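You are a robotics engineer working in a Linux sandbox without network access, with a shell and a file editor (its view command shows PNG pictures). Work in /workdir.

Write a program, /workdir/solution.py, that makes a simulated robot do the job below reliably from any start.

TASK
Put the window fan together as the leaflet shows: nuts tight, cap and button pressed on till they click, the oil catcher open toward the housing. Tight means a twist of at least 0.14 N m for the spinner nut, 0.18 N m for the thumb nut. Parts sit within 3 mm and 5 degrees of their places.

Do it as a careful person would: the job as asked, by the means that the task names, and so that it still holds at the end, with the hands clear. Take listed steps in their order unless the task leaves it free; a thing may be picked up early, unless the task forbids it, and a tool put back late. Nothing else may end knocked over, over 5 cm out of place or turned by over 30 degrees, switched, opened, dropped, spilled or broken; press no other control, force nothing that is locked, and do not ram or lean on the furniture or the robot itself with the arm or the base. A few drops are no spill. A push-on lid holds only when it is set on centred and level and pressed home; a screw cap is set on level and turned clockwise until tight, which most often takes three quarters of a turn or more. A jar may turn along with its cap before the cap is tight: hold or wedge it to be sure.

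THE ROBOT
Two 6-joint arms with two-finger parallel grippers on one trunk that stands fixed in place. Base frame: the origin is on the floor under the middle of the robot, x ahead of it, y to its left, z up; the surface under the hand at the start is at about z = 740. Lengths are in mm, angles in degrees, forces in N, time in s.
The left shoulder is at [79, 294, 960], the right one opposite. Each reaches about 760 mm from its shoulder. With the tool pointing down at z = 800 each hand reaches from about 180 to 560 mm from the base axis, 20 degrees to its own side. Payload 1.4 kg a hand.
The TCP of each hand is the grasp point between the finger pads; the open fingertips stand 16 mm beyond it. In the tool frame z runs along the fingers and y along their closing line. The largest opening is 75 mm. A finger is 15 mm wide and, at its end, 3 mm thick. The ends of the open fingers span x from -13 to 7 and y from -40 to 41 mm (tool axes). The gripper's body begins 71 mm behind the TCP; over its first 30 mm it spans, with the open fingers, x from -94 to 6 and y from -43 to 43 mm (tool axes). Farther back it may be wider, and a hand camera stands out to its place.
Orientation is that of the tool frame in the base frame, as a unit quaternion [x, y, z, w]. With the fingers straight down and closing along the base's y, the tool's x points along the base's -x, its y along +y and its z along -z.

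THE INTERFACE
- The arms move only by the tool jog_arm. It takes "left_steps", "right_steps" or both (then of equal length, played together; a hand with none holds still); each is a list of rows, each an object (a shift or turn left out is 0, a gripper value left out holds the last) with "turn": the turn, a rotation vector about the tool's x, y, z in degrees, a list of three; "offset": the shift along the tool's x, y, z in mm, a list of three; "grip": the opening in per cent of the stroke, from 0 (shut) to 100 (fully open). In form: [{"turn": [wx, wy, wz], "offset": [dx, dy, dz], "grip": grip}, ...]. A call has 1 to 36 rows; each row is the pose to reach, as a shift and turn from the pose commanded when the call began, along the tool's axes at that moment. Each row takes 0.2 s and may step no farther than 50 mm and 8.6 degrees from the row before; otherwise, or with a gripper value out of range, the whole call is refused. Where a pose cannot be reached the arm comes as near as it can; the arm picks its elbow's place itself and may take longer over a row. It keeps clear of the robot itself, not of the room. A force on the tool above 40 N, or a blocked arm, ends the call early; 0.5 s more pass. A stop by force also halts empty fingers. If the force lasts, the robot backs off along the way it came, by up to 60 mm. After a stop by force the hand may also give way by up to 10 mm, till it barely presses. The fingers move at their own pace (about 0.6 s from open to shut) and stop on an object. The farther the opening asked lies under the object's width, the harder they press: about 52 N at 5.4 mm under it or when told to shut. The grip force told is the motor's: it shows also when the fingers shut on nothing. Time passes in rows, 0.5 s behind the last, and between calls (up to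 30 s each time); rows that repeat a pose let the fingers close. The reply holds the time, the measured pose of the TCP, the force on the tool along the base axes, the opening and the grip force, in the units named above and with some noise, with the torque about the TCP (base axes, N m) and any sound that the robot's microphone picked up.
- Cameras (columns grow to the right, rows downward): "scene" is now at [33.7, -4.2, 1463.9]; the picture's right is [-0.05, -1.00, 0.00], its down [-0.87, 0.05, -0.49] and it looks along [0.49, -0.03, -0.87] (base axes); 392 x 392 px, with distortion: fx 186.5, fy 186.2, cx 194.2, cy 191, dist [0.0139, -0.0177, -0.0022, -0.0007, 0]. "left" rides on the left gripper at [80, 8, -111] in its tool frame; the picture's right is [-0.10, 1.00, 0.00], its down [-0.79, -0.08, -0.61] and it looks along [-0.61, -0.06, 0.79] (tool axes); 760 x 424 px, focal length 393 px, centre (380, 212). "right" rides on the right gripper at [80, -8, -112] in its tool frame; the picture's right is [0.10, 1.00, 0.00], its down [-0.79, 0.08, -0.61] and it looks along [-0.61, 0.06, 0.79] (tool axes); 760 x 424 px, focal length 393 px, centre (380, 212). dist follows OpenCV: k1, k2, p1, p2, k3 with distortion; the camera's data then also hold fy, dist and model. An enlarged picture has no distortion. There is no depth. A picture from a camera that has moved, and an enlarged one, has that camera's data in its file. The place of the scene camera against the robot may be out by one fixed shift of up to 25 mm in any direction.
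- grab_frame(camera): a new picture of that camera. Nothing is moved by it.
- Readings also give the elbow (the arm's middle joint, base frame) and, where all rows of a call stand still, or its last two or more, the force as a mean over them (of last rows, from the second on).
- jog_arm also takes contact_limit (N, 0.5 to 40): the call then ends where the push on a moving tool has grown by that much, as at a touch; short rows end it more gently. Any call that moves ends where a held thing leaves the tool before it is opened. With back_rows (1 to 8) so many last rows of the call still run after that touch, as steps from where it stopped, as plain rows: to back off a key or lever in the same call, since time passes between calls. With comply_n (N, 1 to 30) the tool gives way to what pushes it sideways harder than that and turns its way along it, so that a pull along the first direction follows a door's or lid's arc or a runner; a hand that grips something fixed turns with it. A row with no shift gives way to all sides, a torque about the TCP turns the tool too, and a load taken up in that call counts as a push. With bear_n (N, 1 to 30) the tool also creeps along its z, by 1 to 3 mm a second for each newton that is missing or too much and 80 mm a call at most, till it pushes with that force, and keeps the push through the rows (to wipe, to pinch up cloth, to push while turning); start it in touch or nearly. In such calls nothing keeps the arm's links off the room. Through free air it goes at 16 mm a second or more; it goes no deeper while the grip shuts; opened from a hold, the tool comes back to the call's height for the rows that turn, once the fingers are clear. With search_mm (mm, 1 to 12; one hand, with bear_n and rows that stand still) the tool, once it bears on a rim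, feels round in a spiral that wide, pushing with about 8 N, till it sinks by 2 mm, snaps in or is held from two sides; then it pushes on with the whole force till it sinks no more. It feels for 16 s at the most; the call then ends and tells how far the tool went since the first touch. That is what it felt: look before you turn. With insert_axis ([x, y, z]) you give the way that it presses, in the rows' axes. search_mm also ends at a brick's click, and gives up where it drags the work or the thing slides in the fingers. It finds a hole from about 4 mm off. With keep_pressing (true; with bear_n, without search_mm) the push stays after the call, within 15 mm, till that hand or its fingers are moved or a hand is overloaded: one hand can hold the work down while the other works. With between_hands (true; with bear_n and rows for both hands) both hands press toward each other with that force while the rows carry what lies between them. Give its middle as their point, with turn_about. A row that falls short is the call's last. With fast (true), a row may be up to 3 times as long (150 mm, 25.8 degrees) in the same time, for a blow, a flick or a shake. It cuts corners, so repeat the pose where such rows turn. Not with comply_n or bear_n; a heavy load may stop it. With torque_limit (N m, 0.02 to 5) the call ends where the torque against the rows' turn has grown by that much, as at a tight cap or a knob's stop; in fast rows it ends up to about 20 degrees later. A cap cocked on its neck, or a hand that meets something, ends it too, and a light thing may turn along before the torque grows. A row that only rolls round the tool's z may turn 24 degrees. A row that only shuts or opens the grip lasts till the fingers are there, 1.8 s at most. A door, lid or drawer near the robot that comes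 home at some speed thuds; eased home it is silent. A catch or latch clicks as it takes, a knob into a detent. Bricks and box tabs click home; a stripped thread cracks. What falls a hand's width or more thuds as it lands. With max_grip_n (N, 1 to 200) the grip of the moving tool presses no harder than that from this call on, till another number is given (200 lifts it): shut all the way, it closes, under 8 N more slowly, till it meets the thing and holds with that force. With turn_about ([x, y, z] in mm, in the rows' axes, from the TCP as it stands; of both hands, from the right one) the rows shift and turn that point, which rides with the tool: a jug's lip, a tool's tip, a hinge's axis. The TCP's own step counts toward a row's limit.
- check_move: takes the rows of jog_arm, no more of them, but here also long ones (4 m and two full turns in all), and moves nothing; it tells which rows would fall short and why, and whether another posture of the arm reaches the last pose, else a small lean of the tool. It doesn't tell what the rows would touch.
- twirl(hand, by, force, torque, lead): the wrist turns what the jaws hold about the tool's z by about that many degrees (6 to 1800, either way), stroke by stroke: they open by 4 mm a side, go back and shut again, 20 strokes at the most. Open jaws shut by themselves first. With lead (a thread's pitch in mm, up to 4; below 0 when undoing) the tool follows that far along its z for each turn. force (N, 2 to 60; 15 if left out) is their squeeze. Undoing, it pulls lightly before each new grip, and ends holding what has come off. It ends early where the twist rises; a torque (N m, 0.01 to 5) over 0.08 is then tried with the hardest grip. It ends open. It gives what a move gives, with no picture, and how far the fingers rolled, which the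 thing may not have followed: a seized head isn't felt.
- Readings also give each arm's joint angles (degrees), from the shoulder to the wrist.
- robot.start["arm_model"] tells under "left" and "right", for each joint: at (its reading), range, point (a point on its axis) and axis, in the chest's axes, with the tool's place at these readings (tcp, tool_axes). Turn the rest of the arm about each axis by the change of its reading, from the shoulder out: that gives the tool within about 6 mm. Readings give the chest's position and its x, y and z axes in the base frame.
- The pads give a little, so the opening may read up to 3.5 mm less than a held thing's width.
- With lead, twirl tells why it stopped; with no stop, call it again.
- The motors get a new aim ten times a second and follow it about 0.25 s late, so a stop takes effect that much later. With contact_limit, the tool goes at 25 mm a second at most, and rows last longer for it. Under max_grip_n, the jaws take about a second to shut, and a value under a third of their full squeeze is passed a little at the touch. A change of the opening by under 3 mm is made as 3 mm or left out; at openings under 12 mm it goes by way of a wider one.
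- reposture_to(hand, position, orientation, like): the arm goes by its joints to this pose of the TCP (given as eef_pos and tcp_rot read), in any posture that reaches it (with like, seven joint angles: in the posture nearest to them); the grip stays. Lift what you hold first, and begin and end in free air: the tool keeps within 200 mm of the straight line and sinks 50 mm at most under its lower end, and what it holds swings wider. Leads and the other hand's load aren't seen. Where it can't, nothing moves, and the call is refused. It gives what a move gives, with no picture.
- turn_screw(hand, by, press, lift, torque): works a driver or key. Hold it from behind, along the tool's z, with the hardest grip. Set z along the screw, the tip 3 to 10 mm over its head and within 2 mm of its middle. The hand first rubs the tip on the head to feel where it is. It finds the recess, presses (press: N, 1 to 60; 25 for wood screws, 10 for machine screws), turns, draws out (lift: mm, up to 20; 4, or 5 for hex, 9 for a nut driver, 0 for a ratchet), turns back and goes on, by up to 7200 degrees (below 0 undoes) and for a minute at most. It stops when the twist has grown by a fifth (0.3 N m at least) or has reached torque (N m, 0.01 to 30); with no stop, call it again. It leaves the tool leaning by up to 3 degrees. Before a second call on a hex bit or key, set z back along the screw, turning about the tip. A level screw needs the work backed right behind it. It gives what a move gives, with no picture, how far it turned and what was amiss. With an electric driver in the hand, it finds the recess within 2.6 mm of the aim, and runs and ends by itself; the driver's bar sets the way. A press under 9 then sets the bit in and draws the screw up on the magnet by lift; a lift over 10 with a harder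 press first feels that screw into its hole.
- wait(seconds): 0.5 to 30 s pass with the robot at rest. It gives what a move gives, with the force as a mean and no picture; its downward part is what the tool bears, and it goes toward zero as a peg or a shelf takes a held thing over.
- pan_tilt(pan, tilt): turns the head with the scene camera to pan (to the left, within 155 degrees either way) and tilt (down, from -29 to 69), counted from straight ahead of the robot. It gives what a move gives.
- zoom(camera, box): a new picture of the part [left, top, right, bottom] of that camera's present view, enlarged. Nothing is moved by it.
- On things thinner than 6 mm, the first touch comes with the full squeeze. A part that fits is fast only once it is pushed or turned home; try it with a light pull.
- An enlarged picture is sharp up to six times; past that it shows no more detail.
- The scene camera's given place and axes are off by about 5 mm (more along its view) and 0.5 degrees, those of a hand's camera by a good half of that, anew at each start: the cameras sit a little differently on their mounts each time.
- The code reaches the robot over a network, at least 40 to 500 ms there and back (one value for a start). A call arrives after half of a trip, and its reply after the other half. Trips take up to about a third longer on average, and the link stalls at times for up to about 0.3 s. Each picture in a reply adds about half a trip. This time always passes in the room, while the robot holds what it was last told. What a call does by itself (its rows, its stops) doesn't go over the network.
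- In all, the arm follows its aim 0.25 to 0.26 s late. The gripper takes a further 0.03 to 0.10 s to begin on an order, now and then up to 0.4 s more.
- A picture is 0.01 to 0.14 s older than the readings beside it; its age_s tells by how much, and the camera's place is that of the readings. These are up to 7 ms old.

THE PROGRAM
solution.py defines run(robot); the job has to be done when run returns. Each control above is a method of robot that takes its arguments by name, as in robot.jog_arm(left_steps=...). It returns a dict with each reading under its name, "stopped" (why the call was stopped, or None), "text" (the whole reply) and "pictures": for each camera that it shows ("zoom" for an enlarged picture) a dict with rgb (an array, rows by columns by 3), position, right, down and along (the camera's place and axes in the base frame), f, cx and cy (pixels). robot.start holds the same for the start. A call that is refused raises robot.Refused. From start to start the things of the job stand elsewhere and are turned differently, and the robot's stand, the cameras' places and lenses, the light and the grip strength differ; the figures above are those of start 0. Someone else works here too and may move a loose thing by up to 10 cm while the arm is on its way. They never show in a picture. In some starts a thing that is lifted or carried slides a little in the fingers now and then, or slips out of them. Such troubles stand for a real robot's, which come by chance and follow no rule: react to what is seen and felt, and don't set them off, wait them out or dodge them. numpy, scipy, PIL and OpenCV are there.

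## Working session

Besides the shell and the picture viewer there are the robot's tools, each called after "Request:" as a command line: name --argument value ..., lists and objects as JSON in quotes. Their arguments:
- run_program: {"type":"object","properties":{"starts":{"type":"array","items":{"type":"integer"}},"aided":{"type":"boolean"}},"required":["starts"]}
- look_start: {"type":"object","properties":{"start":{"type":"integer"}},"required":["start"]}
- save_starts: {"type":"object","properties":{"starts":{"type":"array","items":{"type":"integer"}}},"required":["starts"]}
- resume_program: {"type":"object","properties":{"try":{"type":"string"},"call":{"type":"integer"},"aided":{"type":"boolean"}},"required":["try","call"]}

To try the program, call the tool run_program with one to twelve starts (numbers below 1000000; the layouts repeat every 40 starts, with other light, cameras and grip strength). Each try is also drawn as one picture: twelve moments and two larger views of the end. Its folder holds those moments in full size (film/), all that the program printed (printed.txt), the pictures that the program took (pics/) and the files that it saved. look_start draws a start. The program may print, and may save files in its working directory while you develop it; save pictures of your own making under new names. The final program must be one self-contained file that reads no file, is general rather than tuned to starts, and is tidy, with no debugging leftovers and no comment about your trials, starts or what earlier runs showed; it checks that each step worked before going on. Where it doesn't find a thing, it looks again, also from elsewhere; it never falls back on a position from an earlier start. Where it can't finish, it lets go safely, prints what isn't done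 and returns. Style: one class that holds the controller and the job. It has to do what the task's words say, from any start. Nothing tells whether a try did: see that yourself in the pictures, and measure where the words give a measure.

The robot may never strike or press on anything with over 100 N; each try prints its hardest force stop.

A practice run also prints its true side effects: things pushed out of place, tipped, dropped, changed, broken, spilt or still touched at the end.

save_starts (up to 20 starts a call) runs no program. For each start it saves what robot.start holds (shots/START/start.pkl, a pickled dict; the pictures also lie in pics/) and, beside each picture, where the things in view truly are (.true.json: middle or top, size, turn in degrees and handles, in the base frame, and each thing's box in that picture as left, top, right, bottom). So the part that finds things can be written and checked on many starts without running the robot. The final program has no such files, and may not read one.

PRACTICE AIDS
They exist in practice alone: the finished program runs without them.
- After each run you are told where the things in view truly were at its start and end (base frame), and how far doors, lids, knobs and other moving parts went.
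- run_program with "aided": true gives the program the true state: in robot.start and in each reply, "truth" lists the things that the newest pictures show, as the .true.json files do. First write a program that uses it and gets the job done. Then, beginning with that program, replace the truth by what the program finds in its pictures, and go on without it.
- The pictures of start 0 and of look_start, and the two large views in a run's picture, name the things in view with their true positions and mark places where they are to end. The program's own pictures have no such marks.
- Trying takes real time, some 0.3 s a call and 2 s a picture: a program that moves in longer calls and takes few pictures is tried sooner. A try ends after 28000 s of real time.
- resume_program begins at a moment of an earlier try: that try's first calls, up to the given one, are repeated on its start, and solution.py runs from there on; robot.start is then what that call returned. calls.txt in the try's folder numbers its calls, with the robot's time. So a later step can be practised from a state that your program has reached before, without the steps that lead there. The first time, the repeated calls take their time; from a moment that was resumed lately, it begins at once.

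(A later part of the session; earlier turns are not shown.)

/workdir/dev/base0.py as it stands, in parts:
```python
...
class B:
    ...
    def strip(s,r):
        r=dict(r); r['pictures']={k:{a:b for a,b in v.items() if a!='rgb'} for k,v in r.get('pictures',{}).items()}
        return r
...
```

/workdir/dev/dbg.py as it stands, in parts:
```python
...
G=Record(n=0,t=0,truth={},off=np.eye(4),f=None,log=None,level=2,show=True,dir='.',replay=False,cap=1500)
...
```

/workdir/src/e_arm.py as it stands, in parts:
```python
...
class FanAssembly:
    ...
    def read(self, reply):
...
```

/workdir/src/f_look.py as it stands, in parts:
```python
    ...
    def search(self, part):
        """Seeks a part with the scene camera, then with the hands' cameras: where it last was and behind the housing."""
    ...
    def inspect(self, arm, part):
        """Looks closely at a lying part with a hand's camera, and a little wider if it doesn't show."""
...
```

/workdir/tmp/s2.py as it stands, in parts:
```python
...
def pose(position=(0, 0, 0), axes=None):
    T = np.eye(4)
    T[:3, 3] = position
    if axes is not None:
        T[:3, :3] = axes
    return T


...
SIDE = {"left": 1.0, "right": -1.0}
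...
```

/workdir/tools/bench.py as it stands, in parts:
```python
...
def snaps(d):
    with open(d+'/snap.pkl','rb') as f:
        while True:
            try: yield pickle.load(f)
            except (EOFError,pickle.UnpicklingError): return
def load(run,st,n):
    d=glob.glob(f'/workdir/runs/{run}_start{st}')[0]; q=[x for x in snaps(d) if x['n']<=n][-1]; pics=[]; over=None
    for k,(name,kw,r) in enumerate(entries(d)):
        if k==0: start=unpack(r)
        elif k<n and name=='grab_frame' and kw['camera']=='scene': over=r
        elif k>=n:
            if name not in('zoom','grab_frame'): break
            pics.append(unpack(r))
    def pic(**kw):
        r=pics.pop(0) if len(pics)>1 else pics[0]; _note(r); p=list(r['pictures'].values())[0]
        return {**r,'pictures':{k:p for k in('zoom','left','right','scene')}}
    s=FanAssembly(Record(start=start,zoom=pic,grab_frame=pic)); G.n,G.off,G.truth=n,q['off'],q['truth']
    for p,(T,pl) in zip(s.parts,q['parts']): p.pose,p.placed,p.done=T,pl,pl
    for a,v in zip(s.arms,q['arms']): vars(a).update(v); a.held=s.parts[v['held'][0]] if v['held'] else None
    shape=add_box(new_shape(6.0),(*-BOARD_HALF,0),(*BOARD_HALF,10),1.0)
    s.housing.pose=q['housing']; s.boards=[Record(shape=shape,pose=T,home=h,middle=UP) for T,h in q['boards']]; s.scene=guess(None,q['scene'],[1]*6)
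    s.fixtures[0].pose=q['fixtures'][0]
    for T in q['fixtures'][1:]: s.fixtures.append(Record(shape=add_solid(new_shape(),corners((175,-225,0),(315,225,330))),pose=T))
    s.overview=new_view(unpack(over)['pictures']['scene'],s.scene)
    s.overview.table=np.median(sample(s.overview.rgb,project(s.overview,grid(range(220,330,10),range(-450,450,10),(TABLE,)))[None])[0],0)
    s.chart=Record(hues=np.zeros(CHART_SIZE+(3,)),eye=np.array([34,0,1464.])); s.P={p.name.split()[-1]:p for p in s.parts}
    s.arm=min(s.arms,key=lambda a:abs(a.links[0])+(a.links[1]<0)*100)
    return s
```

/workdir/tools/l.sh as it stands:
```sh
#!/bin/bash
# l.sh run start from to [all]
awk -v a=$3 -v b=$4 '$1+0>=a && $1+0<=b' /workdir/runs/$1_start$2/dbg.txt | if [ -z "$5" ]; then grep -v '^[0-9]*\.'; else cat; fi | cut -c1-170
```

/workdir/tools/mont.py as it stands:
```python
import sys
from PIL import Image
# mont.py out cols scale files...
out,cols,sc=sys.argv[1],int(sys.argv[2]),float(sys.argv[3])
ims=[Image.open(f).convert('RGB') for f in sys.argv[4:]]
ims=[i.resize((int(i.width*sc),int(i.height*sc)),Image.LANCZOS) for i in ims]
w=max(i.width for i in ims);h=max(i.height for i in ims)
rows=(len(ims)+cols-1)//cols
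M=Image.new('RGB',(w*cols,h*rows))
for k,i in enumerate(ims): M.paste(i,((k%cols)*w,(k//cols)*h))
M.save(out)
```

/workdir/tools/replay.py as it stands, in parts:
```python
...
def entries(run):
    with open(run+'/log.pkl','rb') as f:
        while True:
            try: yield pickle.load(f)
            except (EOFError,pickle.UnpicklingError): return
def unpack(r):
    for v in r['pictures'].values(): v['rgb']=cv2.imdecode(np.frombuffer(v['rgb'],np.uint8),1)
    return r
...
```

View /workdir/tmp/m.png

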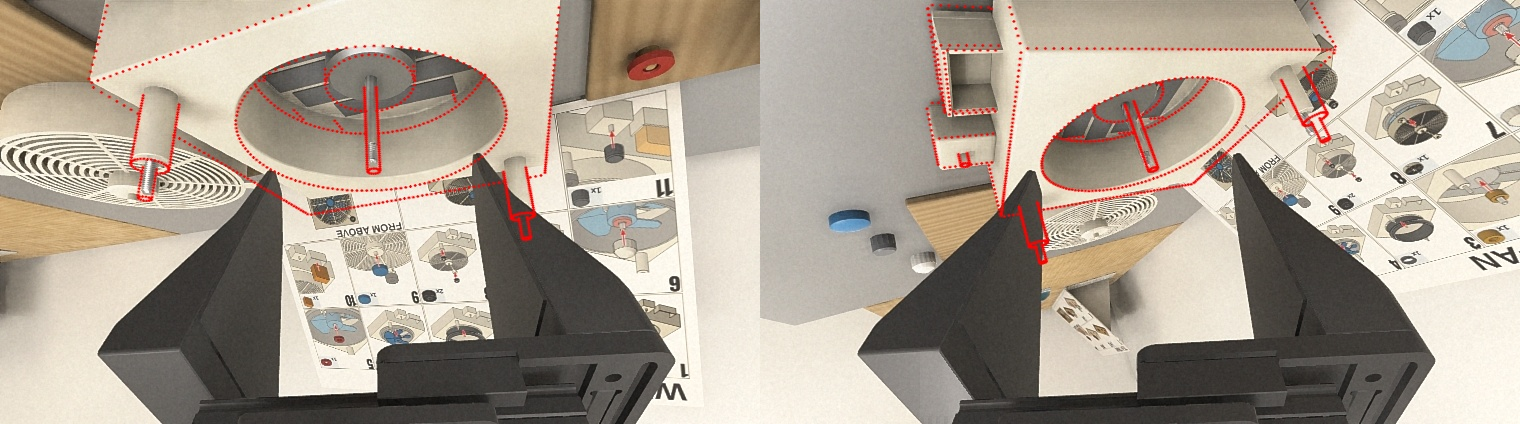

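```bash
cd /workdir && tools/l.sh 017 15 100 170 | grep -v "spot" | cut -c1-200 | head -30; echo ...; tools/l.sh 017 15 975 1110 all | grep -v "spot\|settle" | cut -c1-220 | head -90
```

```text
115 watch 0.89 [ 455.9 -101. 804.5] tilt 0 dir 166 yaw -89.4 | err [-0.1 0.2 5.5] tilt 0 yaw -89.0
124 watch 0.88 [ 455.8 -101. 804.5] tilt 0 dir 168 yaw -89.4 | err [-0.2 0.1 5.5] tilt 0 yaw -89.0
135 watch 0.88 [ 455.8 -101. 804.5] tilt 0 dir 169 yaw -89.4 | err [-0.2 0.1 5.5] tilt 0 yaw -89.0
146 watch 0.88 [ 455.8 -101. 804.5] tilt 0 dir 170 yaw -89.4 | err [-0.2 0.1 5.5] tilt 0 yaw -89.0
146 plan speed button 13.37 direct 12.95 pick 1.98 place 2.71 False
146   way right [0. 0. 11.] -40 [-2. 75. 42. 71. -46. -94.] [-45. 44. 117. 31. -33. 74.]
150 inspect speed button 0.81 [ 558.2 -228.1 751.9] tilt 90 dir 88 yaw 69.5 | err [ 0.2 -0.9 -0.1] tilt 90 yaw 178.0
150 plan speed button 16.43 direct inf pick 1.95 place 2.71 False
150   way right [0. 0. 9.] -105 [-1. 69. 52. 61. -15. 93.] [-7. 43. 105. 44. 12. -49.]
154 inspect speed button 0.98 [ 558.8 -227.8 752.4] tilt 91 dir 88 yaw 80.1 | err [ 0.8 -0.6 0.4] tilt 90 yaw 178.0
157  gripped 23.40 [-0.5 -0.4 2.8 0.1 -0. -0.1]
159 held speed button 0.82 [-0.01 0.08 -0.09 0.11 0.32 0.23] 23.40
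165 plan brass spacer 4.32 direct 4.32 pick 1.26 place 1.53 True
165   way right [0. 0. 10.] -10 [48. 74. 40. 66. -10. 101.] [35. 54. 74. 53. 10. -94.]
169 inspect brass spacer 1.00 [344.9 139.3 745.9] tilt 0 dir -5 yaw -0.0 | err [-2.2 0.5 -0.1] tilt 0 yaw -49.0
...
975  seat using 0.82 365 [0.4 0.2 -0.5 -0.1] guard 0.85 371 [4.2 -0.8 -2. -0.2] part 0.92 [0.5 -0.4 -0.4 0.5 0.6 0.3]
975  gap [0.4 -0.5 0.9] 0.67 T[1,-1,0]/0/-90
975 DONE oil catcher T[1,-1,0]/0/-90 t 1747.50
975 plan speed button 14.18 direct 15.56 pick 0.92 place 2.70 False
975   way right [0. 0. 11.] 60 [-30. 59. 80. 69. -10. 24.] [-1. 29. 137. 4. 49. 75.]
981.   options 93/134:25,0.59 86/-46:17,0.52 104/-46:13,0.52
981.   free 25.39 25.50 [-0. 0. 0. -0. -0. 0.1]
981 MISS speed button 0.59
982.   options 87/-46:32,0.57 87/-46:31,0.57 70/-46:8,0.44
982.   free 31.52 31.41 [-0. 0. 0.3 -0. -0. 0.1]
982 MISS speed button 0.57
982 TROUBLE it isn't where it was
995 watch 0.93 [ 455.4 -100.9 804.5] tilt 0 dir 175 yaw -89.8 | err [-0.6 0.2 5.5] tilt 0 yaw -90.0
995 found speed button 0.18 [ 341.8 -418.5 752.2] tilt 88 dir -52 yaw -55.9 | err [-4.1 -1.3 0.2] tilt 90 yaw -46.0
995 plan speed button 14.34 direct 16.03 pick 0.90 place 2.70 False
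995   way right [0. 0. 11.] 60 [-29. 60. 78. 70. -10. 22.] [-1. 29. 137. 4. 49. 75.]
998.   options 92/134:27,0.58 87/-46:19,0.56 87/-46:19,0.54
998.   free 26.89 28.47 [0.1 -0.1 -3.4 -0. 0. 0. ]
998 MISS speed button 0.58
999.   options 92/134:25,0.60 87/-45:17,0.54 87/-46:18,0.50
999.   free 24.72 24.85 [0. -0. -0. -0. -0. 0.]
999 MISS speed button 0.60
999 TROUBLE it isn't where it was
1012 watch 0.92 [ 455.4 -101. 804.5] tilt 0 dir 174 yaw -89.8 | err [-0.6 0.2 5.5] tilt 0 yaw -90.0
1012 found speed button 0.05 [ 341.8 -418.4 752.2] tilt 88 dir -53 yaw -57.2 | err [-4.1 -1.3 0.2] tilt 90 yaw -46.0
1012 plan speed button 14.27 direct 15.78 pick 0.90 place 2.70 False
1012   way right [0. 0. 11.] 60 [-30. 60. 79. 69. -11. 23.] [-1. 29. 137. 4. 49. 75.]
1015.   options 88/-46:19,0.51 104/-45:14,0.53 104/-45:14,0.52
1015.   free 19.50 19.79 [0. -0. -0.5 0. 0. -0.1]
1015 MISS speed button 0.51
1016.   options 87/-45:17,0.55 88/-46:17,0.50 88/-46:17,0.49
1016.   free 17.42 9.70 [-0. 0. 0.6 -0. -0. 0. ]
1016 MISS speed button 0.55
1016 TROUBLE it isn't where it was
1029 watch 0.92 [ 455.4 -101.1 804.5] tilt 0 dir 174 yaw -89.8 | err [-0.6 0.1 5.5] tilt 0 yaw -90.0
1029 found speed button 0.00 NONE
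1029 look right 3.54 [-20. -20. 142. 41. 1. 5.]
1032.   options 81/60:13,0.68 0/112:8,0.57 180/22:5,0.51
1032.   options 0/-91:-1,0.31 180/-21:-5,0.30 81/155:-1,0.27
1032.   options 79/58:28,0.75 89/-30:13,0.64 99/146:15,0.57
1032.   options 0/-97:1,0.41 180/46:-5,0.31 88/176:-4,0.25
1032.   options 87/175:-4,0.23 76/154:-7,0.23 97/-33:-9,0.21
1032 found speed button 0.00 NONE
1032 look left 4.24 [-23. 49. 61. 43. 9. 63.]
1036.   options 0/0:0,0.00 180/0:0,0.00 90/0:0,0.00
1036.   options 0/-139:16,0.56 92/-87:7,0.43 180/-87:5,0.41
1036.   options 75/-116:41,0.73 95/155:42,0.69 0/129:30,0.72
1036.   options 88/115:23,0.55 180/-139:22,0.58 0/72:17,0.57
1036.   options 0/0:0,0.00 180/0:0,0.00 90/0:0,0.00
1036. found speed button 0.24 [ 613.9 -208.1 749.9] tilt 0 dir -139 yaw -0.0 | err [267.9 209.1 -2.1] tilt 90 yaw -46.0
1036 look right 3.57 [-2. 53. 61. 53. -23. -9.]
1041.   options 105/163:5,0.63 80/62:1,0.47 180/19:-2,0.37
1041.   free 4.81 4.87 [-0.1 0. -0. -0.1 -0.4 -0.1]
1041 MISS speed button 0.63
1042.   options 15/-137:9,0.78 80/107:3,0.54 100/-72:0,0.39
1042.   free 9.40 10.84 [-0.5 -0.5 -0.8 -1.2 1.2 -0. ]
1042 inspect speed button 0.79 [ 581. -191. 749.1] tilt 13 dir -137 yaw -0.0 | err [235. 226.2 -2.9] tilt 90 yaw -46.0
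1042 plan speed button inf direct inf pick inf place 2.70 True
1042 TROUBLE no hand can take it as it lies
1055 watch 0.93 [ 455.4 -100.9 804.5] tilt 0 dir 173 yaw -89.8 | err [-0.6 0.2 5.5] tilt 0 yaw -90.0
1055 found speed button 0.00 NONE
1055 look right 8.40 [-2. 39. 77. 51. -23. -95.]
1058.   options 180/-177:8,0.66 96/5:8,0.58 0/-39:6,0.57
1058.   options 0/0:0,0.00 180/0:0,0.00 90/0:0,0.00
1058.   options 0/0:0,0.00 180/0:0,0.00 90/0:0,0.00
1058.   options 0/0:0,0.00 180/0:0,0.00 90/0:0,0.00
1058.   options 0/0:0,0.00 180/0:0,0.00 90/0:0,0.00
1058 found speed button 0.00 NONE
1058 look left 4.24 [-23. 49. 61. 43. 9. 63.]
1063.   options 0/-171:9,0.75 180/-32:8,0.71 99/51:6,0.75
1063.   options 75/-116:43,0.75 92/152:42,0.69 0/131:34,0.76
1063.   options 0/-124:17,0.55 92/-85:10,0.46 180/-98:8,0.45
1063.   options 84/121:23,0.58 180/-171:22,0.56 0/102:17,0.52
1063.   options 180/-45:-1,0.44 0/84:-1,0.36 89/33:-9,0.26
1063. found speed button 0.23 [ 613.6 -206.7 750.2] tilt 0 dir -124 yaw 0.0 | err [267.6 210.5 -1.8] tilt 90 yaw -46.0
1063 look right 3.58 [-2. 53. 61. 53. -23. -9.]
1068.   options 106/162:5,0.62 79/65:2,0.44 180/29:-2,0.37
1068.   free 5.40 5.39 [0.4 0.4 -0.3 -0.1 -2.6 -2.6]
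1068 MISS speed button 0.62
1069.   options 97/-174:4,0.84 102/-68:2,0.51 78/108:1,0.40
1069.   free 3.74 4.06 [-0.4 0.1 0.3 -0.5 -2.9 6.5]
1069 inspect speed button 0.88 [ 588.8 -158.3 817.6] tilt 100 dir -168 yaw -179.7 | err [242.8 258.9 65.6] tilt 90 yaw -46.0
1069 plan speed button 19.27 direct inf pick 4.60 place 2.70 False
1069   way right [0. 0. 9.] -75 [13. 59. 53. 44. -7. 5.] [2. 25. 130. 17. 11. 48.]
1073.   options 89/-2:7,0.40 90/151:4,0.35 97/-176:2,0.34
1073.   free 6.62 8.36 [-3.8 -3.4 4.9 -0.1 -3.1 -0.7]
1073 MISS speed button 0.41
1074.   options 88/178:29,0.67 89/2:29,0.61 91/157:21,0.59
1074.   free 28.62 28.55 [-0.2 -0.2 0.2 0. -0.1 0.1]
1074 inspect speed button 0.67 [ 528.7 -141.7 859.9] tilt 88 dir 178 yaw 54.5 | err [182.6 275.5 107.9] tilt 90 yaw -46.0
```

```bash
cd /workdir; ls runs/017_start15/o09[89]*.jpg runs/017_start15/o10*.jpg; python3 tools/mont.py tmp/m.png 2 0.9 runs/017_start15/o0981_inspect.jpg runs/017_start15/o0982_inspect.jpg runs/017_start15/o0998_inspect.jpg runs/017_start15/o1015_inspect.jpg
```

```text
runs/017_start15/o0981_inspect.jpg
runs/017_start15/o0982_inspect.jpg
runs/017_start15/o0995_flat.jpg
runs/017_start15/o0998_inspect.jpg
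runs/017_start15/o0999_inspect.jpg
runs/017_start15/o1012_flat.jpg
runs/017_start15/o1015_inspect.jpg
runs/017_start15/o1016_inspect.jpg
runs/017_start15/o1029_flat.jpg
runs/017_start15/o1041_inspect.jpg
runs/017_start15/o1042_inspect.jpg
runs/017_start15/o1055_flat.jpg
runs/017_start15/o1068_inspect.jpg
runs/017_start15/o1069_inspect.jpg
runs/017_start15/o1073_inspect.jpg
runs/017_start15/o1074_inspect.jpg
runs/017_start15/o1076_inspect.jpg
runs/017_start15/o1077_inspect.jpg
runs/017_start15/o1081_inspect.jpg
runs/017_start15/o1082_inspect.jpg
runs/017_start15/o1085_inspect.jpg
runs/017_start15/o1086_inspect.jpg
runs/017_start15/o1092_inspect.jpg
runs/017_start15/o1095_inspect.jpg
runs/017_start15/o1098_inspect.jpg
```

View /workdir/tmp/m.png

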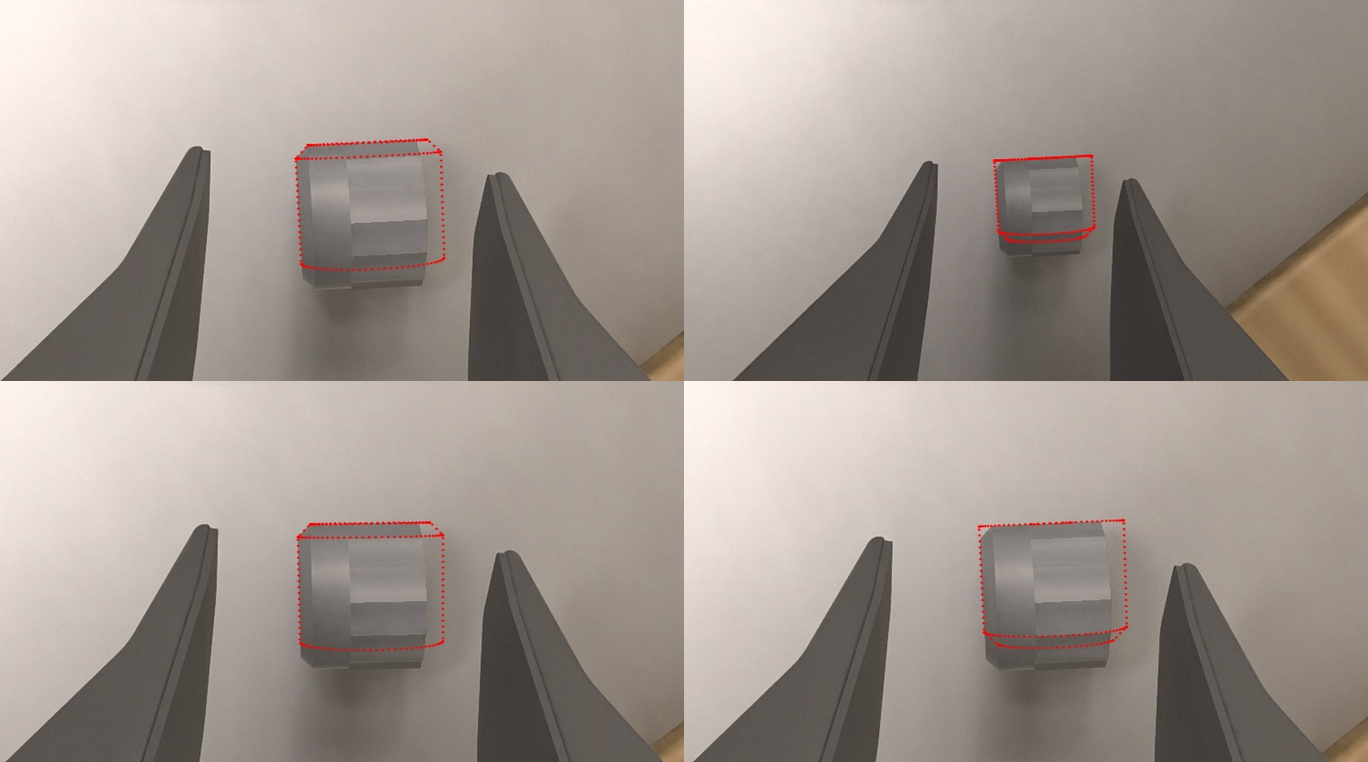

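```bash
cd /workdir && cat tools/t_gap.py; cat tools/sub.py; nproc; grep -h -B3 " inspect " runs/01[67]_start*/dbg.txt | grep "free\| inspect" | paste - - | awk '{print $3,$4,$12,$13,$14,$15}' | sort -n | head -40
```

```text
# offline: sight_seated and inspect on logged moments
from bench import *
import re,io
run=sys.argv[1]; out={}; G.f=io.StringIO(); G.show=False; bad=[]
for st in sys.argv[2:]:
    d=f'/workdir/runs/{run}_start{st}'; done=0
    for l in open(d+'/dbg.txt'):
        m=re.match(r'(\d+)\.? +(\w+)',l)
        if not m: continue
        n,w=int(m[1]),m[2]
        if w=='DONE': done+=1
        if w=='gap':
            band=fan_parts()[done].band; s=load(run,st,n-(not band)); part=s.parts[done]; g,seat=s.sight_seated(s.arm,part); z=int(TRUEZ(part).split(',')[2].split(']')[0])
            out.setdefault(part.name,[]).append(f"{g-z:+.0f}" if abs(g-z)<2 else f"({st}:{n} {g:.1f} T{z})")
        if w=='inspect':
            s=load(run,st,n); part=s.parts[done]; G.f=io.StringIO()
            try:
                s.inspect(s.arm,part); t=G.f.getvalue().strip().split('\n')[-1]; e=np.array(re.search(r'err \[(.*?)\]',t)[1].split(),float)
                if np.linalg.norm(e)>4.2 or part.turns==4: bad.append(f"{st}:{n} {part.name} {re.search(r' (\d\.\d\d) ',t)[1]} {re.search('tilt.*?yaw',t)[0]} e{e} sure {part.sure} j3 {s.arm.links[2]:.0f}")
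            except RuntimeError as e: bad.append(f'{st}:{n} {part.name} FAIL')
for k,v in out.items(): print(k,*v)
print(*bad,sep='\n')
# usage from python: from sub import sub ; sub(file, old, new)
def sub(f,old,new):
    f='/workdir/src/'+f if '/' not in f else f
    s=open(f).read(); assert s.count(old)==1,(f,s.count(old),old[:80]); open(f,'w').write(s.replace(old,new))
def fn(f,name,new):
    "replace a whole def"
    import re
    f='/workdir/src/'+f; s=open(f).read(); m=re.search(r'^( *)(@staticmethod\n *)?def '+name+r'\(.*\n((\1 .*|)\n)*',s,re.M); assert m,name
    old=m.group(0); tail=old[len(old.rstrip('\n')):]
    open(f,'w').write(s[:m.start()]+(new.strip('\n')+tail if new.strip() else '')+s[m.end():])
2
3.74 4.06 inspect speed button 0.88
9.40 10.84 1042 inspect speed button
20.44 24.38 inspect spinner nut 0.75
24.51 23.11 inspect spinner nut 0.67
26.38 26.56 inspect oil catcher 0.95
28.62 28.55 inspect speed button 0.67
30.21 29.64 1086 inspect speed button
30.52 30.50 inspect oil catcher 0.88
31.24 31.06 inspect oil catcher 0.86
31.50 45.30 inspect speed button 0.76
31.96 31.86 818 inspect oil catcher
32.52 32.75 inspect speed button 0.68
32.63 32.60 inspect oil catcher 0.96
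33.73 34.06 1140 inspect oil catcher
34.50 34.52 inspect oil catcher 0.88
34.80 34.49 922 inspect oil catcher
35.60 35.86 355 inspect spinner nut
35.74 35.72 inspect oil catcher 0.90
36.06 36.07 946 inspect oil catcher
37.67 50.32 inspect oil catcher 0.74
38.83 38.69 194 inspect spinner nut
38.96 38.18 inspect spinner nut 0.83
38.96 38.87 inspect speed button 0.81
38.96 39.04 inspect oil catcher 0.91
39.16 38.91 1127 inspect guard cap
39.30 39.88 329 inspect spinner nut
39.33 38.59 inspect oil catcher 0.93
40.59 40.67 inspect oil catcher 0.91
40.65 40.25 inspect oil catcher 0.87
40.87 46.59 inspect speed button 0.74
41.13 40.85 inspect guard cap 0.85
41.52 41.59 inspect oil catcher 0.91
41.53 42.25 inspect oil catcher 0.93
41.73 41.74 845 inspect oil catcher
42.25 42.32 1199 inspect oil catcher
42.67 42.70 800 inspect guard cap
42.82 42.92 270 inspect spinner nut
43.04 43.95 inspect oil catcher 0.92
43.11 43.23 447 inspect spinner nut
43.17 43.43 391 inspect spinner nut
```

```bash
cd /workdir && cat > tools/mkcache.py <<'EOF'
# cache of logged inspect moments: python3 mkcache.py RUN starts...
from bench import *
import re,os
run=sys.argv[1]; os.makedirs('/workdir/tmp/cache',exist_ok=True)
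for st in sys.argv[2:]:
    d=f'/workdir/runs/{run}_start{st}'; want={}; done=0; lastmiss=-9
    for l in open(d+'/dbg.txt'):
        m=re.match(r'(\d+) (inspect|MISS) ([a-z]+ [a-z]+) ',l)
        if ' DONE ' in l: done+=1
        if m:
            n=int(m[1])
            if n!=lastmiss+1: want[n]=(m[3],done,l.strip())
            if m[2]=='MISS': lastmiss=n
    S=list(snaps(d)); out={n:dict(q=[x for x in S if x['n']<=n][-1],name=v[0],done=v[1],line=v[2],pics=[]) for n,v in want.items()}; over=None
    for k,(name,kw,r) in enumerate(entries(d)):
        if k==0: start=r
        elif name=='grab_frame' and kw['camera']=='scene': over=r
        for n in (k,k-1):
            if n in out and name in('zoom','grab_frame'): out[n]['pics'].append(r); out[n]['over']=over
    pickle.dump((start,out),open(f'/workdir/tmp/cache/insp_{run}_{st}.pkl','wb'))
EOF
python3 - <<'EOF'
import re
s=open('/workdir/tools/bench.py').read()
s=s.replace("""            pics.append(unpack(r))
    def pic""","""            pics.append(unpack(r))
    return build(start,q,pics,over,n)
def build(start,q,pics,over,n):
    def pic""")
open('/workdir/tools/bench.py','w').write(s)
EOF
cat > tools/t_insp.py <<'EOF'
# offline regression of inspect on the cache: python3 t_insp.py [glob] [part]
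from bench import *
import re,io
G.show=False; rows=[]; t0=time.time()
for f in sorted(glob.glob(f'/workdir/tmp/cache/insp_{sys.argv[1] if sys.argv[1:] else "*"}.pkl')):
    start,out=pickle.load(open(f,'rb')); start=unpack(start)
    for n,c in out.items():
        if sys.argv[2:] and not re.search(sys.argv[2],c['name']): continue
        s=build(start,c['q'],[unpack(p) for p in c['pics']],c['over'],n); G.f=io.StringIO()
        hand=[k for k in SIDE if k+'_steps' in str(c['pics'][0].get('text',''))]
        p0=list(unpack(c['pics'][0])['pictures'].values())[0]['position']; arm=min(s.arms,key=lambda a:np.linalg.norm(a.tool[:3,3]-p0))
        part=s.parts[c['done']] if s.parts[c['done']].name==c['name'] else min((p for p in s.parts if p.name==c['name']),key=lambda p:np.linalg.norm(p.pose[:3,3]-arm.tool[:3,3]))
        t=time.time()
        try: s.inspect(arm,part); ok=True
        except RuntimeError: ok=False
        L=G.f.getvalue().strip().split('\n'); tag=f"{f.split('insp_')[1][:-4]}:{n}"
        e=np.array(re.search(r'err \[(.*?)\]',L[-1])[1].split(),float) if ok and 'err' in L[-1] else np.zeros(3)
        tl=[int(x) for x in re.findall(r'tilt (\d+)',L[-1])] if ok else [0,0]
        m=float(re.search(r' (\d\.\d\d)',L[-1])[1])
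        rows.append((part.name,m,time.time()-t))
        if not ok or np.linalg.norm(e)>5 or m<0.8 or (part.turns!=4 and len(tl)>1 and (abs(tl[0]-tl[1])>5 or tl[1]>20)) or sys.argv[3:]: print(tag,'OK' if ok else 'FAIL',' // '.join(l.split(' ',1)[1].strip() for l in L[-3:])[:230],flush=True)
for nm in dict.fromkeys(r[0] for r in rows): x=np.array([r[1:] for r in rows if r[0]==nm]); print(nm,len(x),x.mean(0),x.min(0))
EOF
cd tools && (python3 mkcache.py 016 0 1 2 5 8 13 15 & python3 mkcache.py 017 3 4 6 7 9 10 11 15 17; wait); ls -la ../tmp/cache | head -30; (python3 t_insp.py '016*' > ../tmp/a16.txt & python3 t_insp.py '017*' > ../tmp/a17.txt; wait); cat ../tmp/a16.txt ../tmp/a17.txt
```

```text
total 130980
drwxr-xr-x 2 agent agent     4096 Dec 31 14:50 .
drwxr-xr-x 4 agent agent     4096 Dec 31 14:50 ..
-rw-r--r-- 1 agent agent  7600226 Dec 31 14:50 insp_016_0.pkl
-rw-r--r-- 1 agent agent  7394340 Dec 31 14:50 insp_016_1.pkl
-rw-r--r-- 1 agent agent  7371489 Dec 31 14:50 insp_016_13.pkl
-rw-r--r-- 1 agent agent  7786555 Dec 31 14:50 insp_016_15.pkl
-rw-r--r-- 1 agent agent  6431294 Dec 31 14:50 insp_016_2.pkl
-rw-r--r-- 1 agent agent  9864816 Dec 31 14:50 insp_016_5.pkl
-rw-r--r-- 1 agent agent 10381058 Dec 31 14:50 insp_016_8.pkl
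-rw-r--r-- 1 agent agent  7510579 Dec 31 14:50 insp_017_10.pkl
-rw-r--r-- 1 agent agent  6619559 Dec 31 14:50 insp_017_11.pkl
-rw-r--r-- 1 agent agent 16989349 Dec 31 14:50 insp_017_15.pkl
-rw-r--r-- 1 agent agent  7855225 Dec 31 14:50 insp_017_17.pkl
-rw-r--r-- 1 agent agent 10236270 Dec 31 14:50 insp_017_3.pkl
-rw-r--r-- 1 agent agent  7028369 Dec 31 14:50 insp_017_4.pkl
-rw-r--r-- 1 agent agent  6387514 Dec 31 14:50 insp_017_6.pkl
-rw-r--r-- 1 agent agent  7714103 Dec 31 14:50 insp_017_7.pkl
-rw-r--r-- 1 agent agent  6907889 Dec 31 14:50 insp_017_9.pklTraceback (most recent call last):
  File "/workdir/tools/t_insp.py", line 14, in <module>
    try: s.inspect(arm,part); ok=True
         ~~~~~~~~~^^^^^^^^^^
  File "all", line 1181, in inspect
  File "all", line 1005, in hand_view
  File "all", line 542, in new_view
ValueError: matmul: Input operand 1 has a mismatch in its core dimension 0, with gufunc signature (n?,k),(k,m?)->(n?,m?) (size 3 is different from 1)
Traceback (most recent call last):
  File "/workdir/tools/t_insp.py", line 14, in <module>
    try: s.inspect(arm,part); ok=True
         ~~~~~~~~~^^^^^^^^^^
  File "all", line 1181, in inspect
  File "all", line 1005, in hand_view
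  File "all", line 542, in new_view
ValueError: matmul: Input operand 1 has a mismatch in its core dimension 0, with gufunc signature (n?,k),(k,m?)->(n?,m?) (size 3 is different from 1)
```

```bash
cd /workdir && cat tools/replay.py | head -30
```

```text
# replay.py rundir [stop call] : runs ./solution.py (or SOL=) on the logged replies; debug goes to tmp/rp
import sys,pickle,os,cv2,numpy as np
class End(BaseException): pass
def entries(run):
    with open(run+'/log.pkl','rb') as f:
        while True:
            try: yield pickle.load(f)
            except (EOFError,pickle.UnpicklingError): return
def unpack(r):
    for v in r['pictures'].values(): v['rgb']=cv2.imdecode(np.frombuffer(v['rgb'],np.uint8),1)
    return r
def replay(run,stop=10**9,sol=None,show=True):
    g={}; sol=sol or os.environ.get('SOL','/workdir/solution.py'); exec(compile(open(sol).read(),sol,'exec'),g); G=g['G']; G.replay=True; G.show=show; G.dir='/workdir/tmp/rp'; os.system('rm -rf /workdir/tmp/rp; mkdir -p /workdir/tmp/rp'); it=entries(run)
    class R:
        class Refused(Exception): pass
        start=unpack(next(it)[2])
        def __getattr__(s,name):
            def f(**kw):
                G.n+=1; e=next(it,None)
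                if e is None or e[0]!=name or G.n>stop: print('replay ends at',G.n,name,e and e[0]); raise End()
                if isinstance(e[2],str): raise s.Refused(e[2])
                g['_note'](e[2]); return unpack(e[2])
            return f
    g['_note'](R.start)
    try: g['run'](R())
    except End: pass
    return g
if __name__=='__main__': replay(sys.argv[1],*map(int,sys.argv[2:]))
```

```bash
cd /workdir && sed -i "s/    for v in r\['pictures'\].values(): v\['rgb'\]=cv2.imdecode(np.frombuffer(v\['rgb'\],np.uint8),1)/    for v in r['pictures'].values(): v['rgb']=cv2.imdecode(np.frombuffer(v['rgb'],np.uint8),1) if isinstance(v['rgb'],bytes) else v['rgb']/" tools/replay.py && cd tools && export OMP_NUM_THREADS=1 OPENBLAS_NUM_THREADS=1 && (python3 t_insp.py '016*' > ../tmp/a16.txt & python3 t_insp.py '017*' > ../tmp/a17.txt; wait); cat ../tmp/a16.txt ../tmp/a17.txt
```

```text
016_0:219 FAIL options 10/-53:7,0.50 4/98:-4,0.36 9/103:1,0.39 // free 6.86 11.63 [-4. -1.7 3.2 2.4 3.9 0.3] // MISS fan wheel 0.54
016_0:663 OK options 45/179:56,0.97 45/179:56,0.97 45/178:55,0.97 // free 56.06 55.82 [-0.1 -0. 0.1 -0. -0.2 -0. ] // inspect thumb nut 0.97 [ 384.3 -247.7 753.5] tilt 45 dir 179 yaw 180.0 | err [-1.2 -0.6 1.5] tilt 46 yaw -101.0
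016_1:152 OK options 1/-118:97,0.93 1/-119:97,0.93 1/-117:97,0.93 // free 96.73 96.84 [0. 0.1 0.2 0. 0.1 0. ] // inspect grease ring 0.93 [676.7 272.7 777.7] tilt 1 dir -118 yaw -0.0 | err [4.9 0.7 1.7] tilt 0 yaw -90.0
016_1:285 OK options 32/131:52,0.90 32/130:52,0.89 32/130:52,0.89 // free 52.49 52.20 [-0.1 0.1 0.1 -0.4 0.1 -0.2] // inspect spinner nut 0.90 [ 402.4 -241.4 758.3] tilt 32 dir 131 yaw 119.2 | err [ 0.8 -2.4 -0.7] tilt 31 yaw 111.0
016_1:687 OK options 90/-172:66,0.99 90/-172:65,0.99 90/-172:65,0.98 // free 65.78 65.75 [-0.2 -0. 0.1 0. -0. -0. ] // inspect thumb nut 0.99 [ 390.2 -413.8 755.5] tilt 90 dir -172 yaw -167.3 | err [-1.4 1.2 2.5] tilt 90 yaw -82.0
016_1:884 OK options 92/45:39,0.91 92/45:39,0.91 92/45:39,0.91 // free 38.96 39.04 [-0.1 -0. 0. 0.1 -0. 0.1] // inspect oil catcher 0.91 [484.3 370.2 777.6] tilt 92 dir 45 yaw -44.6 | err [4.5 3.2 2.6] tilt 0 yaw -45.0
016_13:571 OK options 41/104:59,0.95 41/104:58,0.95 41/104:58,0.94 // free 58.52 58.92 [-0.1 0.2 0.4 -0.1 0.1 -0.1] // inspect thumb nut 0.95 [ 450.1 -227.2 752.1] tilt 41 dir 104 yaw 119.5 | err [ 0.6 -0.4 0.1] tilt 41 yaw -152.0
016_2:229 OK options 0/-109:66,0.96 0/-109:66,0.96 0/-105:66,0.95 // free 66.19 65.90 [-0.2 0. 0.1 0. 0.1 0. ] // inspect red washer 0.96 [676.2 232.6 761.5] tilt 0 dir -109 yaw -0.0 | err [4.6 1.3 1.5] tilt 0 yaw -90.0
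016_2:542 OK options 0/110:162,0.84 1/124:112,0.70 1/119:48,0.56 // free 161.78 161.72 [-0. -0. 0. -0. 0. 0.] // inspect fan guard 0.84 [ 625.4 -366.7 780.2] tilt 0 dir 110 yaw 132.5 | err [ 9.7 -6. 0.2] tilt 0 yaw 133.0
016_2:557 FAIL options 2/42:75,0.64 2/74:70,0.63 1/87:62,0.59 // free 75.03 76.59 [-0.5 -0.2 0.2 -0.3 0.3 -0.5] // MISS fan guard 0.64
016_2:581 OK options 0/94:164,0.90 0/94:164,0.90 0/94:164,0.90 // free 163.80 163.74 [-0. -0. 0. -0. 0. -0.] // inspect fan guard 0.90 [ 595. -353. 780.] tilt 0 dir 94 yaw 127.8 | err [ 4.4 -5.3 -0. ] tilt 0 yaw 128.0
016_2:837 OK options 46/180:61,0.98 46/180:61,0.98 46/180:61,0.98 // free 61.36 61.78 [0. 0. 0.4 -0. -0.1 -0. ] // inspect thumb nut 0.98 [ 389. -126.6 753.7] tilt 46 dir 180 yaw -180.0 | err [1.4 2.2 1.7] tilt 47 yaw -80.0
016_5:334 OK options 37/150:27,0.70 38/150:27,0.69 34/145:25,0.71 // free 27.09 24.88 [-0.9 0.9 3.7 0.8 4.1 -1. ] // inspect spinner nut 0.70 [ 466.5 -276. 762.7] tilt 37 dir 150 yaw 122.0 | err [-2.7 -1.3 3.7] tilt 30 yaw -103.0
016_5:336 OK options 29/88:49,0.91 27/111:26,0.67 36/139:24,0.71 // free 49.07 51.25 [0.3 -0.4 -0.8 -0.6 -0.2 0.1] // inspect spinner nut 0.91 [ 470.8 -277.3 758.2] tilt 29 dir 88 yaw 122.0 | err [ 1.5 -2.7 -0.8] tilt 30 yaw -103.0
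016_5:338 OK options 29/82:38,0.85 30/83:38,0.84 30/83:38,0.84 // free 37.94 38.25 [0. -0. -0.1 -0.2 -0. 0. ] // inspect spinner nut 0.85 [ 469.3 -276.7 757.9] tilt 29 dir 82 yaw 120.7 | err [ 0.1 -2.1 -1.1] tilt 30 yaw -103.0
016_5:817 FAIL options 99/124:19,0.62 180/111:13,0.43 0/78:-9,0.26 // free 19.15 32.46 [-1.1 0.2 -0.2 0.4 3.5 0.1] // MISS oil catcher 0.62
016_5:821 FAIL options 76/132:16,0.49 1/31:12,0.46 69/125:13,0.46 // free 16.22 16.85 [0.1 0.1 0. 0.3 -0.7 0.2] // MISS oil catcher 0.49
016_8:264 OK options 5/176:59,1.00 5/176:59,1.00 5/177:58,1.00 // free 58.53 58.67 [0. 0. -0.1 0.1 0. 0. ] // inspect fan wheel 1.00 [439.6 212.4 760.5] tilt 5 dir 176 yaw 2.0 | err [-0.2 5.1 1.5] tilt 5 yaw -145.0
016_8:576 OK options 1/81:92,0.76 2/35:90,0.71 3/-30:76,0.68 // free 92.03 92.13 [1. 0.1 -0.5 0.1 -0.1 0.2] // inspect fan guard 0.76 [ 705.4 -318.5 779.1] tilt 1 dir 81 yaw 99.5 | err [-1.8 -2.5 -0.9] tilt 0 yaw -80.0
016_8:1007 OK options 27/-79:43,0.93 27/-78:43,0.93 27/-78:43,0.93 // free 42.68 42.75 [-0. 0. 0. 0. 0. 0.] // inspect guard cap 0.93 [ 562.6 -514.9 752.4] tilt 27 dir -79 yaw -90.0 | err [-1.2 -1.5 -0.6] tilt 27 yaw -10.0
016_8:1127 OK options 26/-78:38,0.87 26/-78:38,0.87 26/-79:37,0.90 // free 38.44 38.34 [0. -0.1 -0.1 -0. -0. 0. ] // inspect guard cap 0.87 [ 564.6 -519.1 752.6] tilt 26 dir -78 yaw -89.7 | err [ 1.8 -3.7 -0.4] tilt 25 yaw -9.0
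016_8:1199 FAIL options 90/154:17,0.62 180/106:9,0.49 69/154:7,0.49 // free 16.65 42.30 [1.1 -0.2 -2.6 1.7 1.7 0. ] // MISS oil catcher 0.62
016_8:1227 OK options 1/69:43,0.70 179/-97:28,0.82 179/-106:28,0.81 // free 42.97 49.13 [0. -0.5 -0.3 -3.2 -0.2 0. ] // inspect oil catcher 0.78 [450.4 370.1 754.9] tilt 4 dir 91 yaw -101.9 | err [14.1 -0.2 1.9] tilt 90 yaw -102.0
016_8:1230 OK options 2/176:67,0.84 2/173:67,0.83 1/-4:48,0.72 // free 67.50 67.12 [-0. -0. 0. -0. 0.1 0. ] // inspect oil catcher 0.84 [440. 373.1 755. ] tilt 2 dir 176 yaw 77.5 | err [3.7 2.8 2. ] tilt 90 yaw -102.0
016_8:1244 OK options 4/145:57,0.84 3/167:57,0.81 180/78:50,1.00 // free 56.97 57.62 [0.1 0.1 -0.1 0.7 -0.3 0.1] // inspect oil catcher 0.84 [410.8 359.4 756.2] tilt 4 dir 145 yaw -0.9 | err [2.4 3.2 3.2] tilt 90 yaw 179.0
brass spacer 7 [0.99 0.22] [0.98 0.2 ]
grease ring 7 [0.91 0.25] [0.8  0.22]
fan wheel 9 [0.93 0.21] [0.54 0.18]
red washer 14 [0.97 0.18] [0.93 0.14]
spinner nut 11 [0.88 0.26] [0.7  0.21]
fan guard 10 [0.84 0.31] [0.64 0.25]
thumb nut 19 [0.95 0.29] [0.88 0.24]
guard cap 7 [0.97 0.24] [0.87 0.22]
oil catcher 21 [0.86 0.25] [0.49 0.15]
speed button 5 [0.96 0.24] [0.95 0.2 ]
017_10:800 OK options 30/-89:43,0.93 30/-88:42,0.93 30/-88:42,0.93 // free 42.65 42.68 [-0. -0.1 -0.1 -0.1 0. 0. ] // inspect guard cap 0.93 [ 413.5 -566.2 756. ] tilt 30 dir -89 yaw -90.1 | err [ 3.3 -0.7 2. ] tilt 30 yaw -4.0
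017_11:193 OK options 1/-149:69,0.99 1/-153:69,0.99 1/-149:69,0.99 // free 69.34 69.49 [-0.1 -0. 0.1 0. 0. 0. ] // inspect brass spacer 0.99 [565.6 251.1 757.6] tilt 1 dir -149 yaw 0.0 | err [4.8 1.6 1.6] tilt 0 yaw 66.0
017_11:901 OK options 90/164:72,0.92 90/163:72,0.92 90/163:70,0.91 // free 71.95 70.19 [-0.2 0. 0.2 0. -0.1 0. ] // inspect oil catcher 0.92 [432.4 332.3 767.4] tilt 90 dir 164 yaw 73.5 | err [5.9 3.2 2.4] tilt 0 yaw 72.0
017_11:904 OK options 89/163:50,0.80 88/162:50,0.79 91/162:48,0.80 // free 49.97 48.23 [-0.5 -0.3 0.6 -1.1 0.5 -0.7] // inspect oil catcher 0.80 [430.8 332.1 766.2] tilt 89 dir 163 yaw 73.2 | err [4.3 3.1 1.2] tilt 0 yaw 72.0
017_15:150 OK options 90/88:39,0.81 90/-92:29,0.61 90/-92:28,0.60 // free 38.96 38.86 [-0. 0. -0. 0. -0. -0.] // inspect speed button 0.81 [ 558.2 -228.1 751.9] tilt 90 dir 88 yaw 69.6 | err [ 0.2 -0.9 -0.1] tilt 90 yaw 178.0
017_15:154 OK options 91/88:52,0.98 91/88:52,0.98 91/88:52,0.98 // free 51.79 51.46 [-0. 0. 0.1 -0. 0. -0. ] // inspect speed button 0.98 [ 558.8 -227.8 752.4] tilt 91 dir 88 yaw 80.1 | err [ 0.8 -0.6 0.4] tilt 90 yaw 178.0
017_15:981 FAIL options 87/-46:32,0.57 87/-46:31,0.57 90/-136:8,0.48 // free 31.56 31.45 [-0. 0. 0.3 -0. -0. 0.1] // MISS speed button 0.57
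017_15:998 FAIL options 92/134:25,0.59 87/-45:17,0.54 87/-46:18,0.51 // free 24.51 24.75 [-0. 0. 0. -0.1 -0.1 0. ] // MISS speed button 0.59
017_15:1015 FAIL options 87/-45:17,0.55 88/-46:17,0.50 88/-46:17,0.49 // free 17.42 9.70 [-0. 0. 0.6 -0. -0. 0. ] // MISS speed button 0.55
017_15:1041 OK options 15/-137:9,0.78 80/108:2,0.51 100/-73:1,0.42 // free 9.40 10.84 [-0.5 -0.5 -0.8 -1.2 1.2 -0. ] // inspect speed button 0.79 [ 581. -191. 749.1] tilt 13 dir -137 yaw -0.0 | err [235. 226.2 -2.9] tilt 90 yaw -46.0
017_15:1068 OK options 106/162:6,0.66 79/65:2,0.42 83/81:1,0.46 // free 5.59 5.41 [-0.1 -0.1 0.1 -0.1 0. 0.3] // inspect speed button 0.66 [ 553.8 -201.8 816.7] tilt 106 dir 162 yaw -179.8 | err [207.8 215.4 64.7] tilt 90 yaw -46.0
017_15:1073 FAIL options 86/-31:26,0.64 83/-179:27,0.58 91/-0:26,0.56 // free 26.19 24.29 [0.2 0.4 -0.3 0. 0. -0.3] // MISS speed button 0.64
017_15:1076 OK options 93/84:53,0.77 1/175:19,0.67 100/171:22,0.58 // free 53.14 53.95 [-0.4 0. 0.1 0. -0. -0. ] // inspect speed button 0.77 [ 548.9 -154.8 859.6] tilt 93 dir 84 yaw -166.6 | err [202.9 262.4 107.6] tilt 90 yaw -46.0
017_15:1081 OK options 87/-32:54,0.76 91/-55:32,0.58 92/147:23,0.63 // free 54.31 39.99 [-0.4 -0.6 0.5 -0.2 -0.4 -0.9] // inspect speed button 0.76 [ 545.6 -140.2 859.4] tilt 87 dir -32 yaw 63.3 | err [199.5 277. 107.4] tilt 90 yaw -46.0
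017_15:1085 OK options 59/-31:30,0.66 86/-30:20,0.57 94/-42:18,0.57 // free 30.21 29.64 [-0. 0. 0.1 -0. -0. 0. ] // inspect speed button 0.66 [ 526.4 -133.5 859.1] tilt 59 dir -31 yaw 108.8 | err [180.4 283.7 107.1] tilt 90 yaw -46.0
017_15:1092 OK options 80/-30:33,0.68 56/-25:31,0.66 42/-36:26,0.63 // free 32.52 32.75 [-0.1 -0.1 0.1 -0.1 -0.1 0.1] // inspect speed button 0.68 [ 527.1 -139.5 859.6] tilt 80 dir -30 yaw 83.2 | err [181. 277.7 107.6] tilt 90 yaw -46.0
017_15:1095 OK options 61/-28:31,0.67 68/-27:29,0.65 86/-30:24,0.64 // free 31.50 45.30 [-2.5 0.9 4.2 -0.2 -0.2 0.1] // inspect speed button 0.76 [ 516.5 -131.8 865.4] tilt 61 dir -28 yaw 111.6 | err [170.5 285.4 113.4] tilt 90 yaw -46.0
017_15:1098 OK options 64/-27:41,0.76 56/-19:38,0.71 59/-33:37,0.70 // free 40.87 46.59 [-2.6 -1.3 2.6 1.4 0.2 -2.4] // inspect speed button 0.74 [ 519.1 -141.3 871.3] tilt 65 dir -30 yaw 107.5 | err [173. 275.9 119.3] tilt 90 yaw -46.0
017_17:751 OK options 97/139:58,0.79 105/141:21,0.63 92/-37:20,0.67 // free 57.71 57.66 [-0.6 0.6 0.6 0.1 -0. 0.2] // inspect oil catcher 0.79 [455.8 392.2 771.8] tilt 97 dir 139 yaw 47.2 | err [1.9 2.3 0.8] tilt 15 yaw 47.0
017_17:754 OK options 98/139:38,0.74 100/134:33,0.66 95/141:31,0.65 // free 37.67 50.32 [-0.8 0.3 1.3 -1.4 0. -0.9] // inspect oil catcher 0.74 [454.9 391.5 770.6] tilt 98 dir 139 yaw 47.6 | err [ 1.1 1.7 -0.4] tilt 15 yaw 47.0
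017_17:800 OK options 89/-180:46,0.97 101/-89:12,0.60 84/88:9,0.54 // free 45.93 45.40 [-0. -0. -0. -0. 0. -0.] // inspect speed button 0.97 [ 380. -343.4 752.3] tilt 89 dir -180 yaw -0.5 | err [ 0.9 -1.5 0.3] tilt 89 yaw 92.0
017_17:802 OK options 89/-179:71,0.98 89/-179:72,0.97 89/-179:71,0.97 // free 71.36 71.13 [0. -0. -0. 0. -0. -0.] // inspect speed button 0.98 [ 381. -343.7 752. ] tilt 89 dir -179 yaw -0.3 | err [ 1.9 -1.8 0. ] tilt 89 yaw 92.0
017_3:139 FAIL options 90/178:-20,0.07 20/103:-22,0.06 90/-28:-20,0.05 // free -20.28 -14.12 [0.2 0.7 -1.1 0.1 3.3 -2.7] // MISS brass spacer 0.02
017_3:850 OK options 1/158:50,0.77 1/156:49,0.76 180/-158:34,0.83 // free 50.45 50.52 [-0.2 0. 0.2 -0. -0. -0. ] // inspect oil catcher 0.77 [444.8 211. 764. ] tilt 1 dir 158 yaw 131.4 | err [-0.3 2. 1. ] tilt 90 yaw -138.0
017_4:842 OK options 89/153:49,0.79 89/153:49,0.79 89/153:48,0.78 // free 48.82 48.83 [-0. 0. 0. 0. 0.1 -0. ] // inspect oil catcher 0.79 [356.6 235.8 765.1] tilt 89 dir 153 yaw 62.6 | err [-0.5 0.7 0.1] tilt 0 yaw 63.0
017_7:190 OK options 38/120:20,0.75 45/133:22,0.69 97/-90:16,0.54 // free 20.44 24.38 [-0.8 0.9 1.8 0.9 -0.1 0.5] // inspect spinner nut 0.75 [ 415.9 -237. 766.1] tilt 37 dir 122 yaw 121.2 | err [-7.5 5.2 7.1] tilt 29 yaw -11.0
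017_7:192 OK options 29/88:45,0.87 35/135:30,0.76 35/134:29,0.73 // free 44.87 45.21 [0.1 -0.1 -0.2 -0.1 -0. 0. ] // inspect spinner nut 0.87 [ 422.2 -242.4 757.3] tilt 29 dir 88 yaw 121.2 | err [-1.3 -0.3 -1.7] tilt 29 yaw -11.0
017_7:194 OK options 29/83:39,0.86 29/84:37,0.85 28/83:37,0.84 // free 38.83 38.69 [0. 0.1 0.1 0. 0. -0. ] // inspect spinner nut 0.86 [ 422.3 -242.3 757.7] tilt 29 dir 83 yaw 120.9 | err [-1.1 -0.2 -1.3] tilt 29 yaw -11.0
017_7:612 OK options 90/-177:63,0.99 90/-177:63,0.98 89/-176:62,0.98 // free 62.90 63.06 [-0.2 -0. 0.1 0. -0. 0.2] // inspect thumb nut 0.99 [ 387.5 -457.1 756.5] tilt 90 dir -177 yaw 164.0 | err [-2.3 -0.9 3.5] tilt 90 yaw -86.0
017_9:167 OK options 1/-119:93,0.89 1/-117:94,0.88 1/-117:93,0.89 // free 93.48 94.33 [0. 0.1 0.1 0.1 0. 0. ] // inspect grease ring 0.89 [668.5 221.4 777.6] tilt 1 dir -119 yaw -0.0 | err [5.2 1.1 1.6] tilt 0 yaw 172.0
017_9:255 OK options 0/-104:67,0.96 0/-102:67,0.96 0/-102:67,0.96 // free 66.87 66.88 [0. -0. -0. 0. -0. -0.] // inspect red washer 0.96 [674.1 39.2 760.3] tilt 0 dir -104 yaw -0.0 | err [ 5. -1.1 0.3] tilt 0 yaw -90.0
017_9:445 OK options 42/-91:58,0.94 42/-91:58,0.94 42/-91:58,0.92 // free 58.02 58.04 [-0. 0.1 0.3 0.1 -0. 0. ] // inspect thumb nut 0.94 [ 414.3 -577.5 753.5] tilt 42 dir -91 yaw -90.0 | err [-1.7 -1.5 1.5] tilt 42 yaw 35.0
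017_9:770 OK options 1/179:50,0.90 87/16:23,0.65 88/12:19,0.65 // free 50.31 56.22 [-0.9 -0.2 0.3 0.3 0.6 0.6] // inspect oil catcher 0.90 [353.4 208.6 752.8] tilt 1 dir 179 yaw -74.9 | err [ 5.1 0.9 -0.2] tilt 90 yaw -75.0
brass spacer 10 [0.89 0.24] [0.02 0.18]
grease ring 9 [0.9  0.24] [0.84 0.22]
fan wheel 9 [0.99 0.19] [0.96 0.17]
red washer 9 [0.95 0.15] [0.92 0.14]
spinner nut 13 [0.89 0.27] [0.75 0.21]
fan guard 9 [0.85 0.29] [0.81 0.25]
thumb nut 21 [0.96 0.27] [0.92 0.23]
guard cap 9 [0.98 0.22] [0.93 0.18]
oil catcher 31 [0.88 0.26] [0.74 0.2 ]
speed button 25 [0.82 0.41] [0.55 0.21]
```

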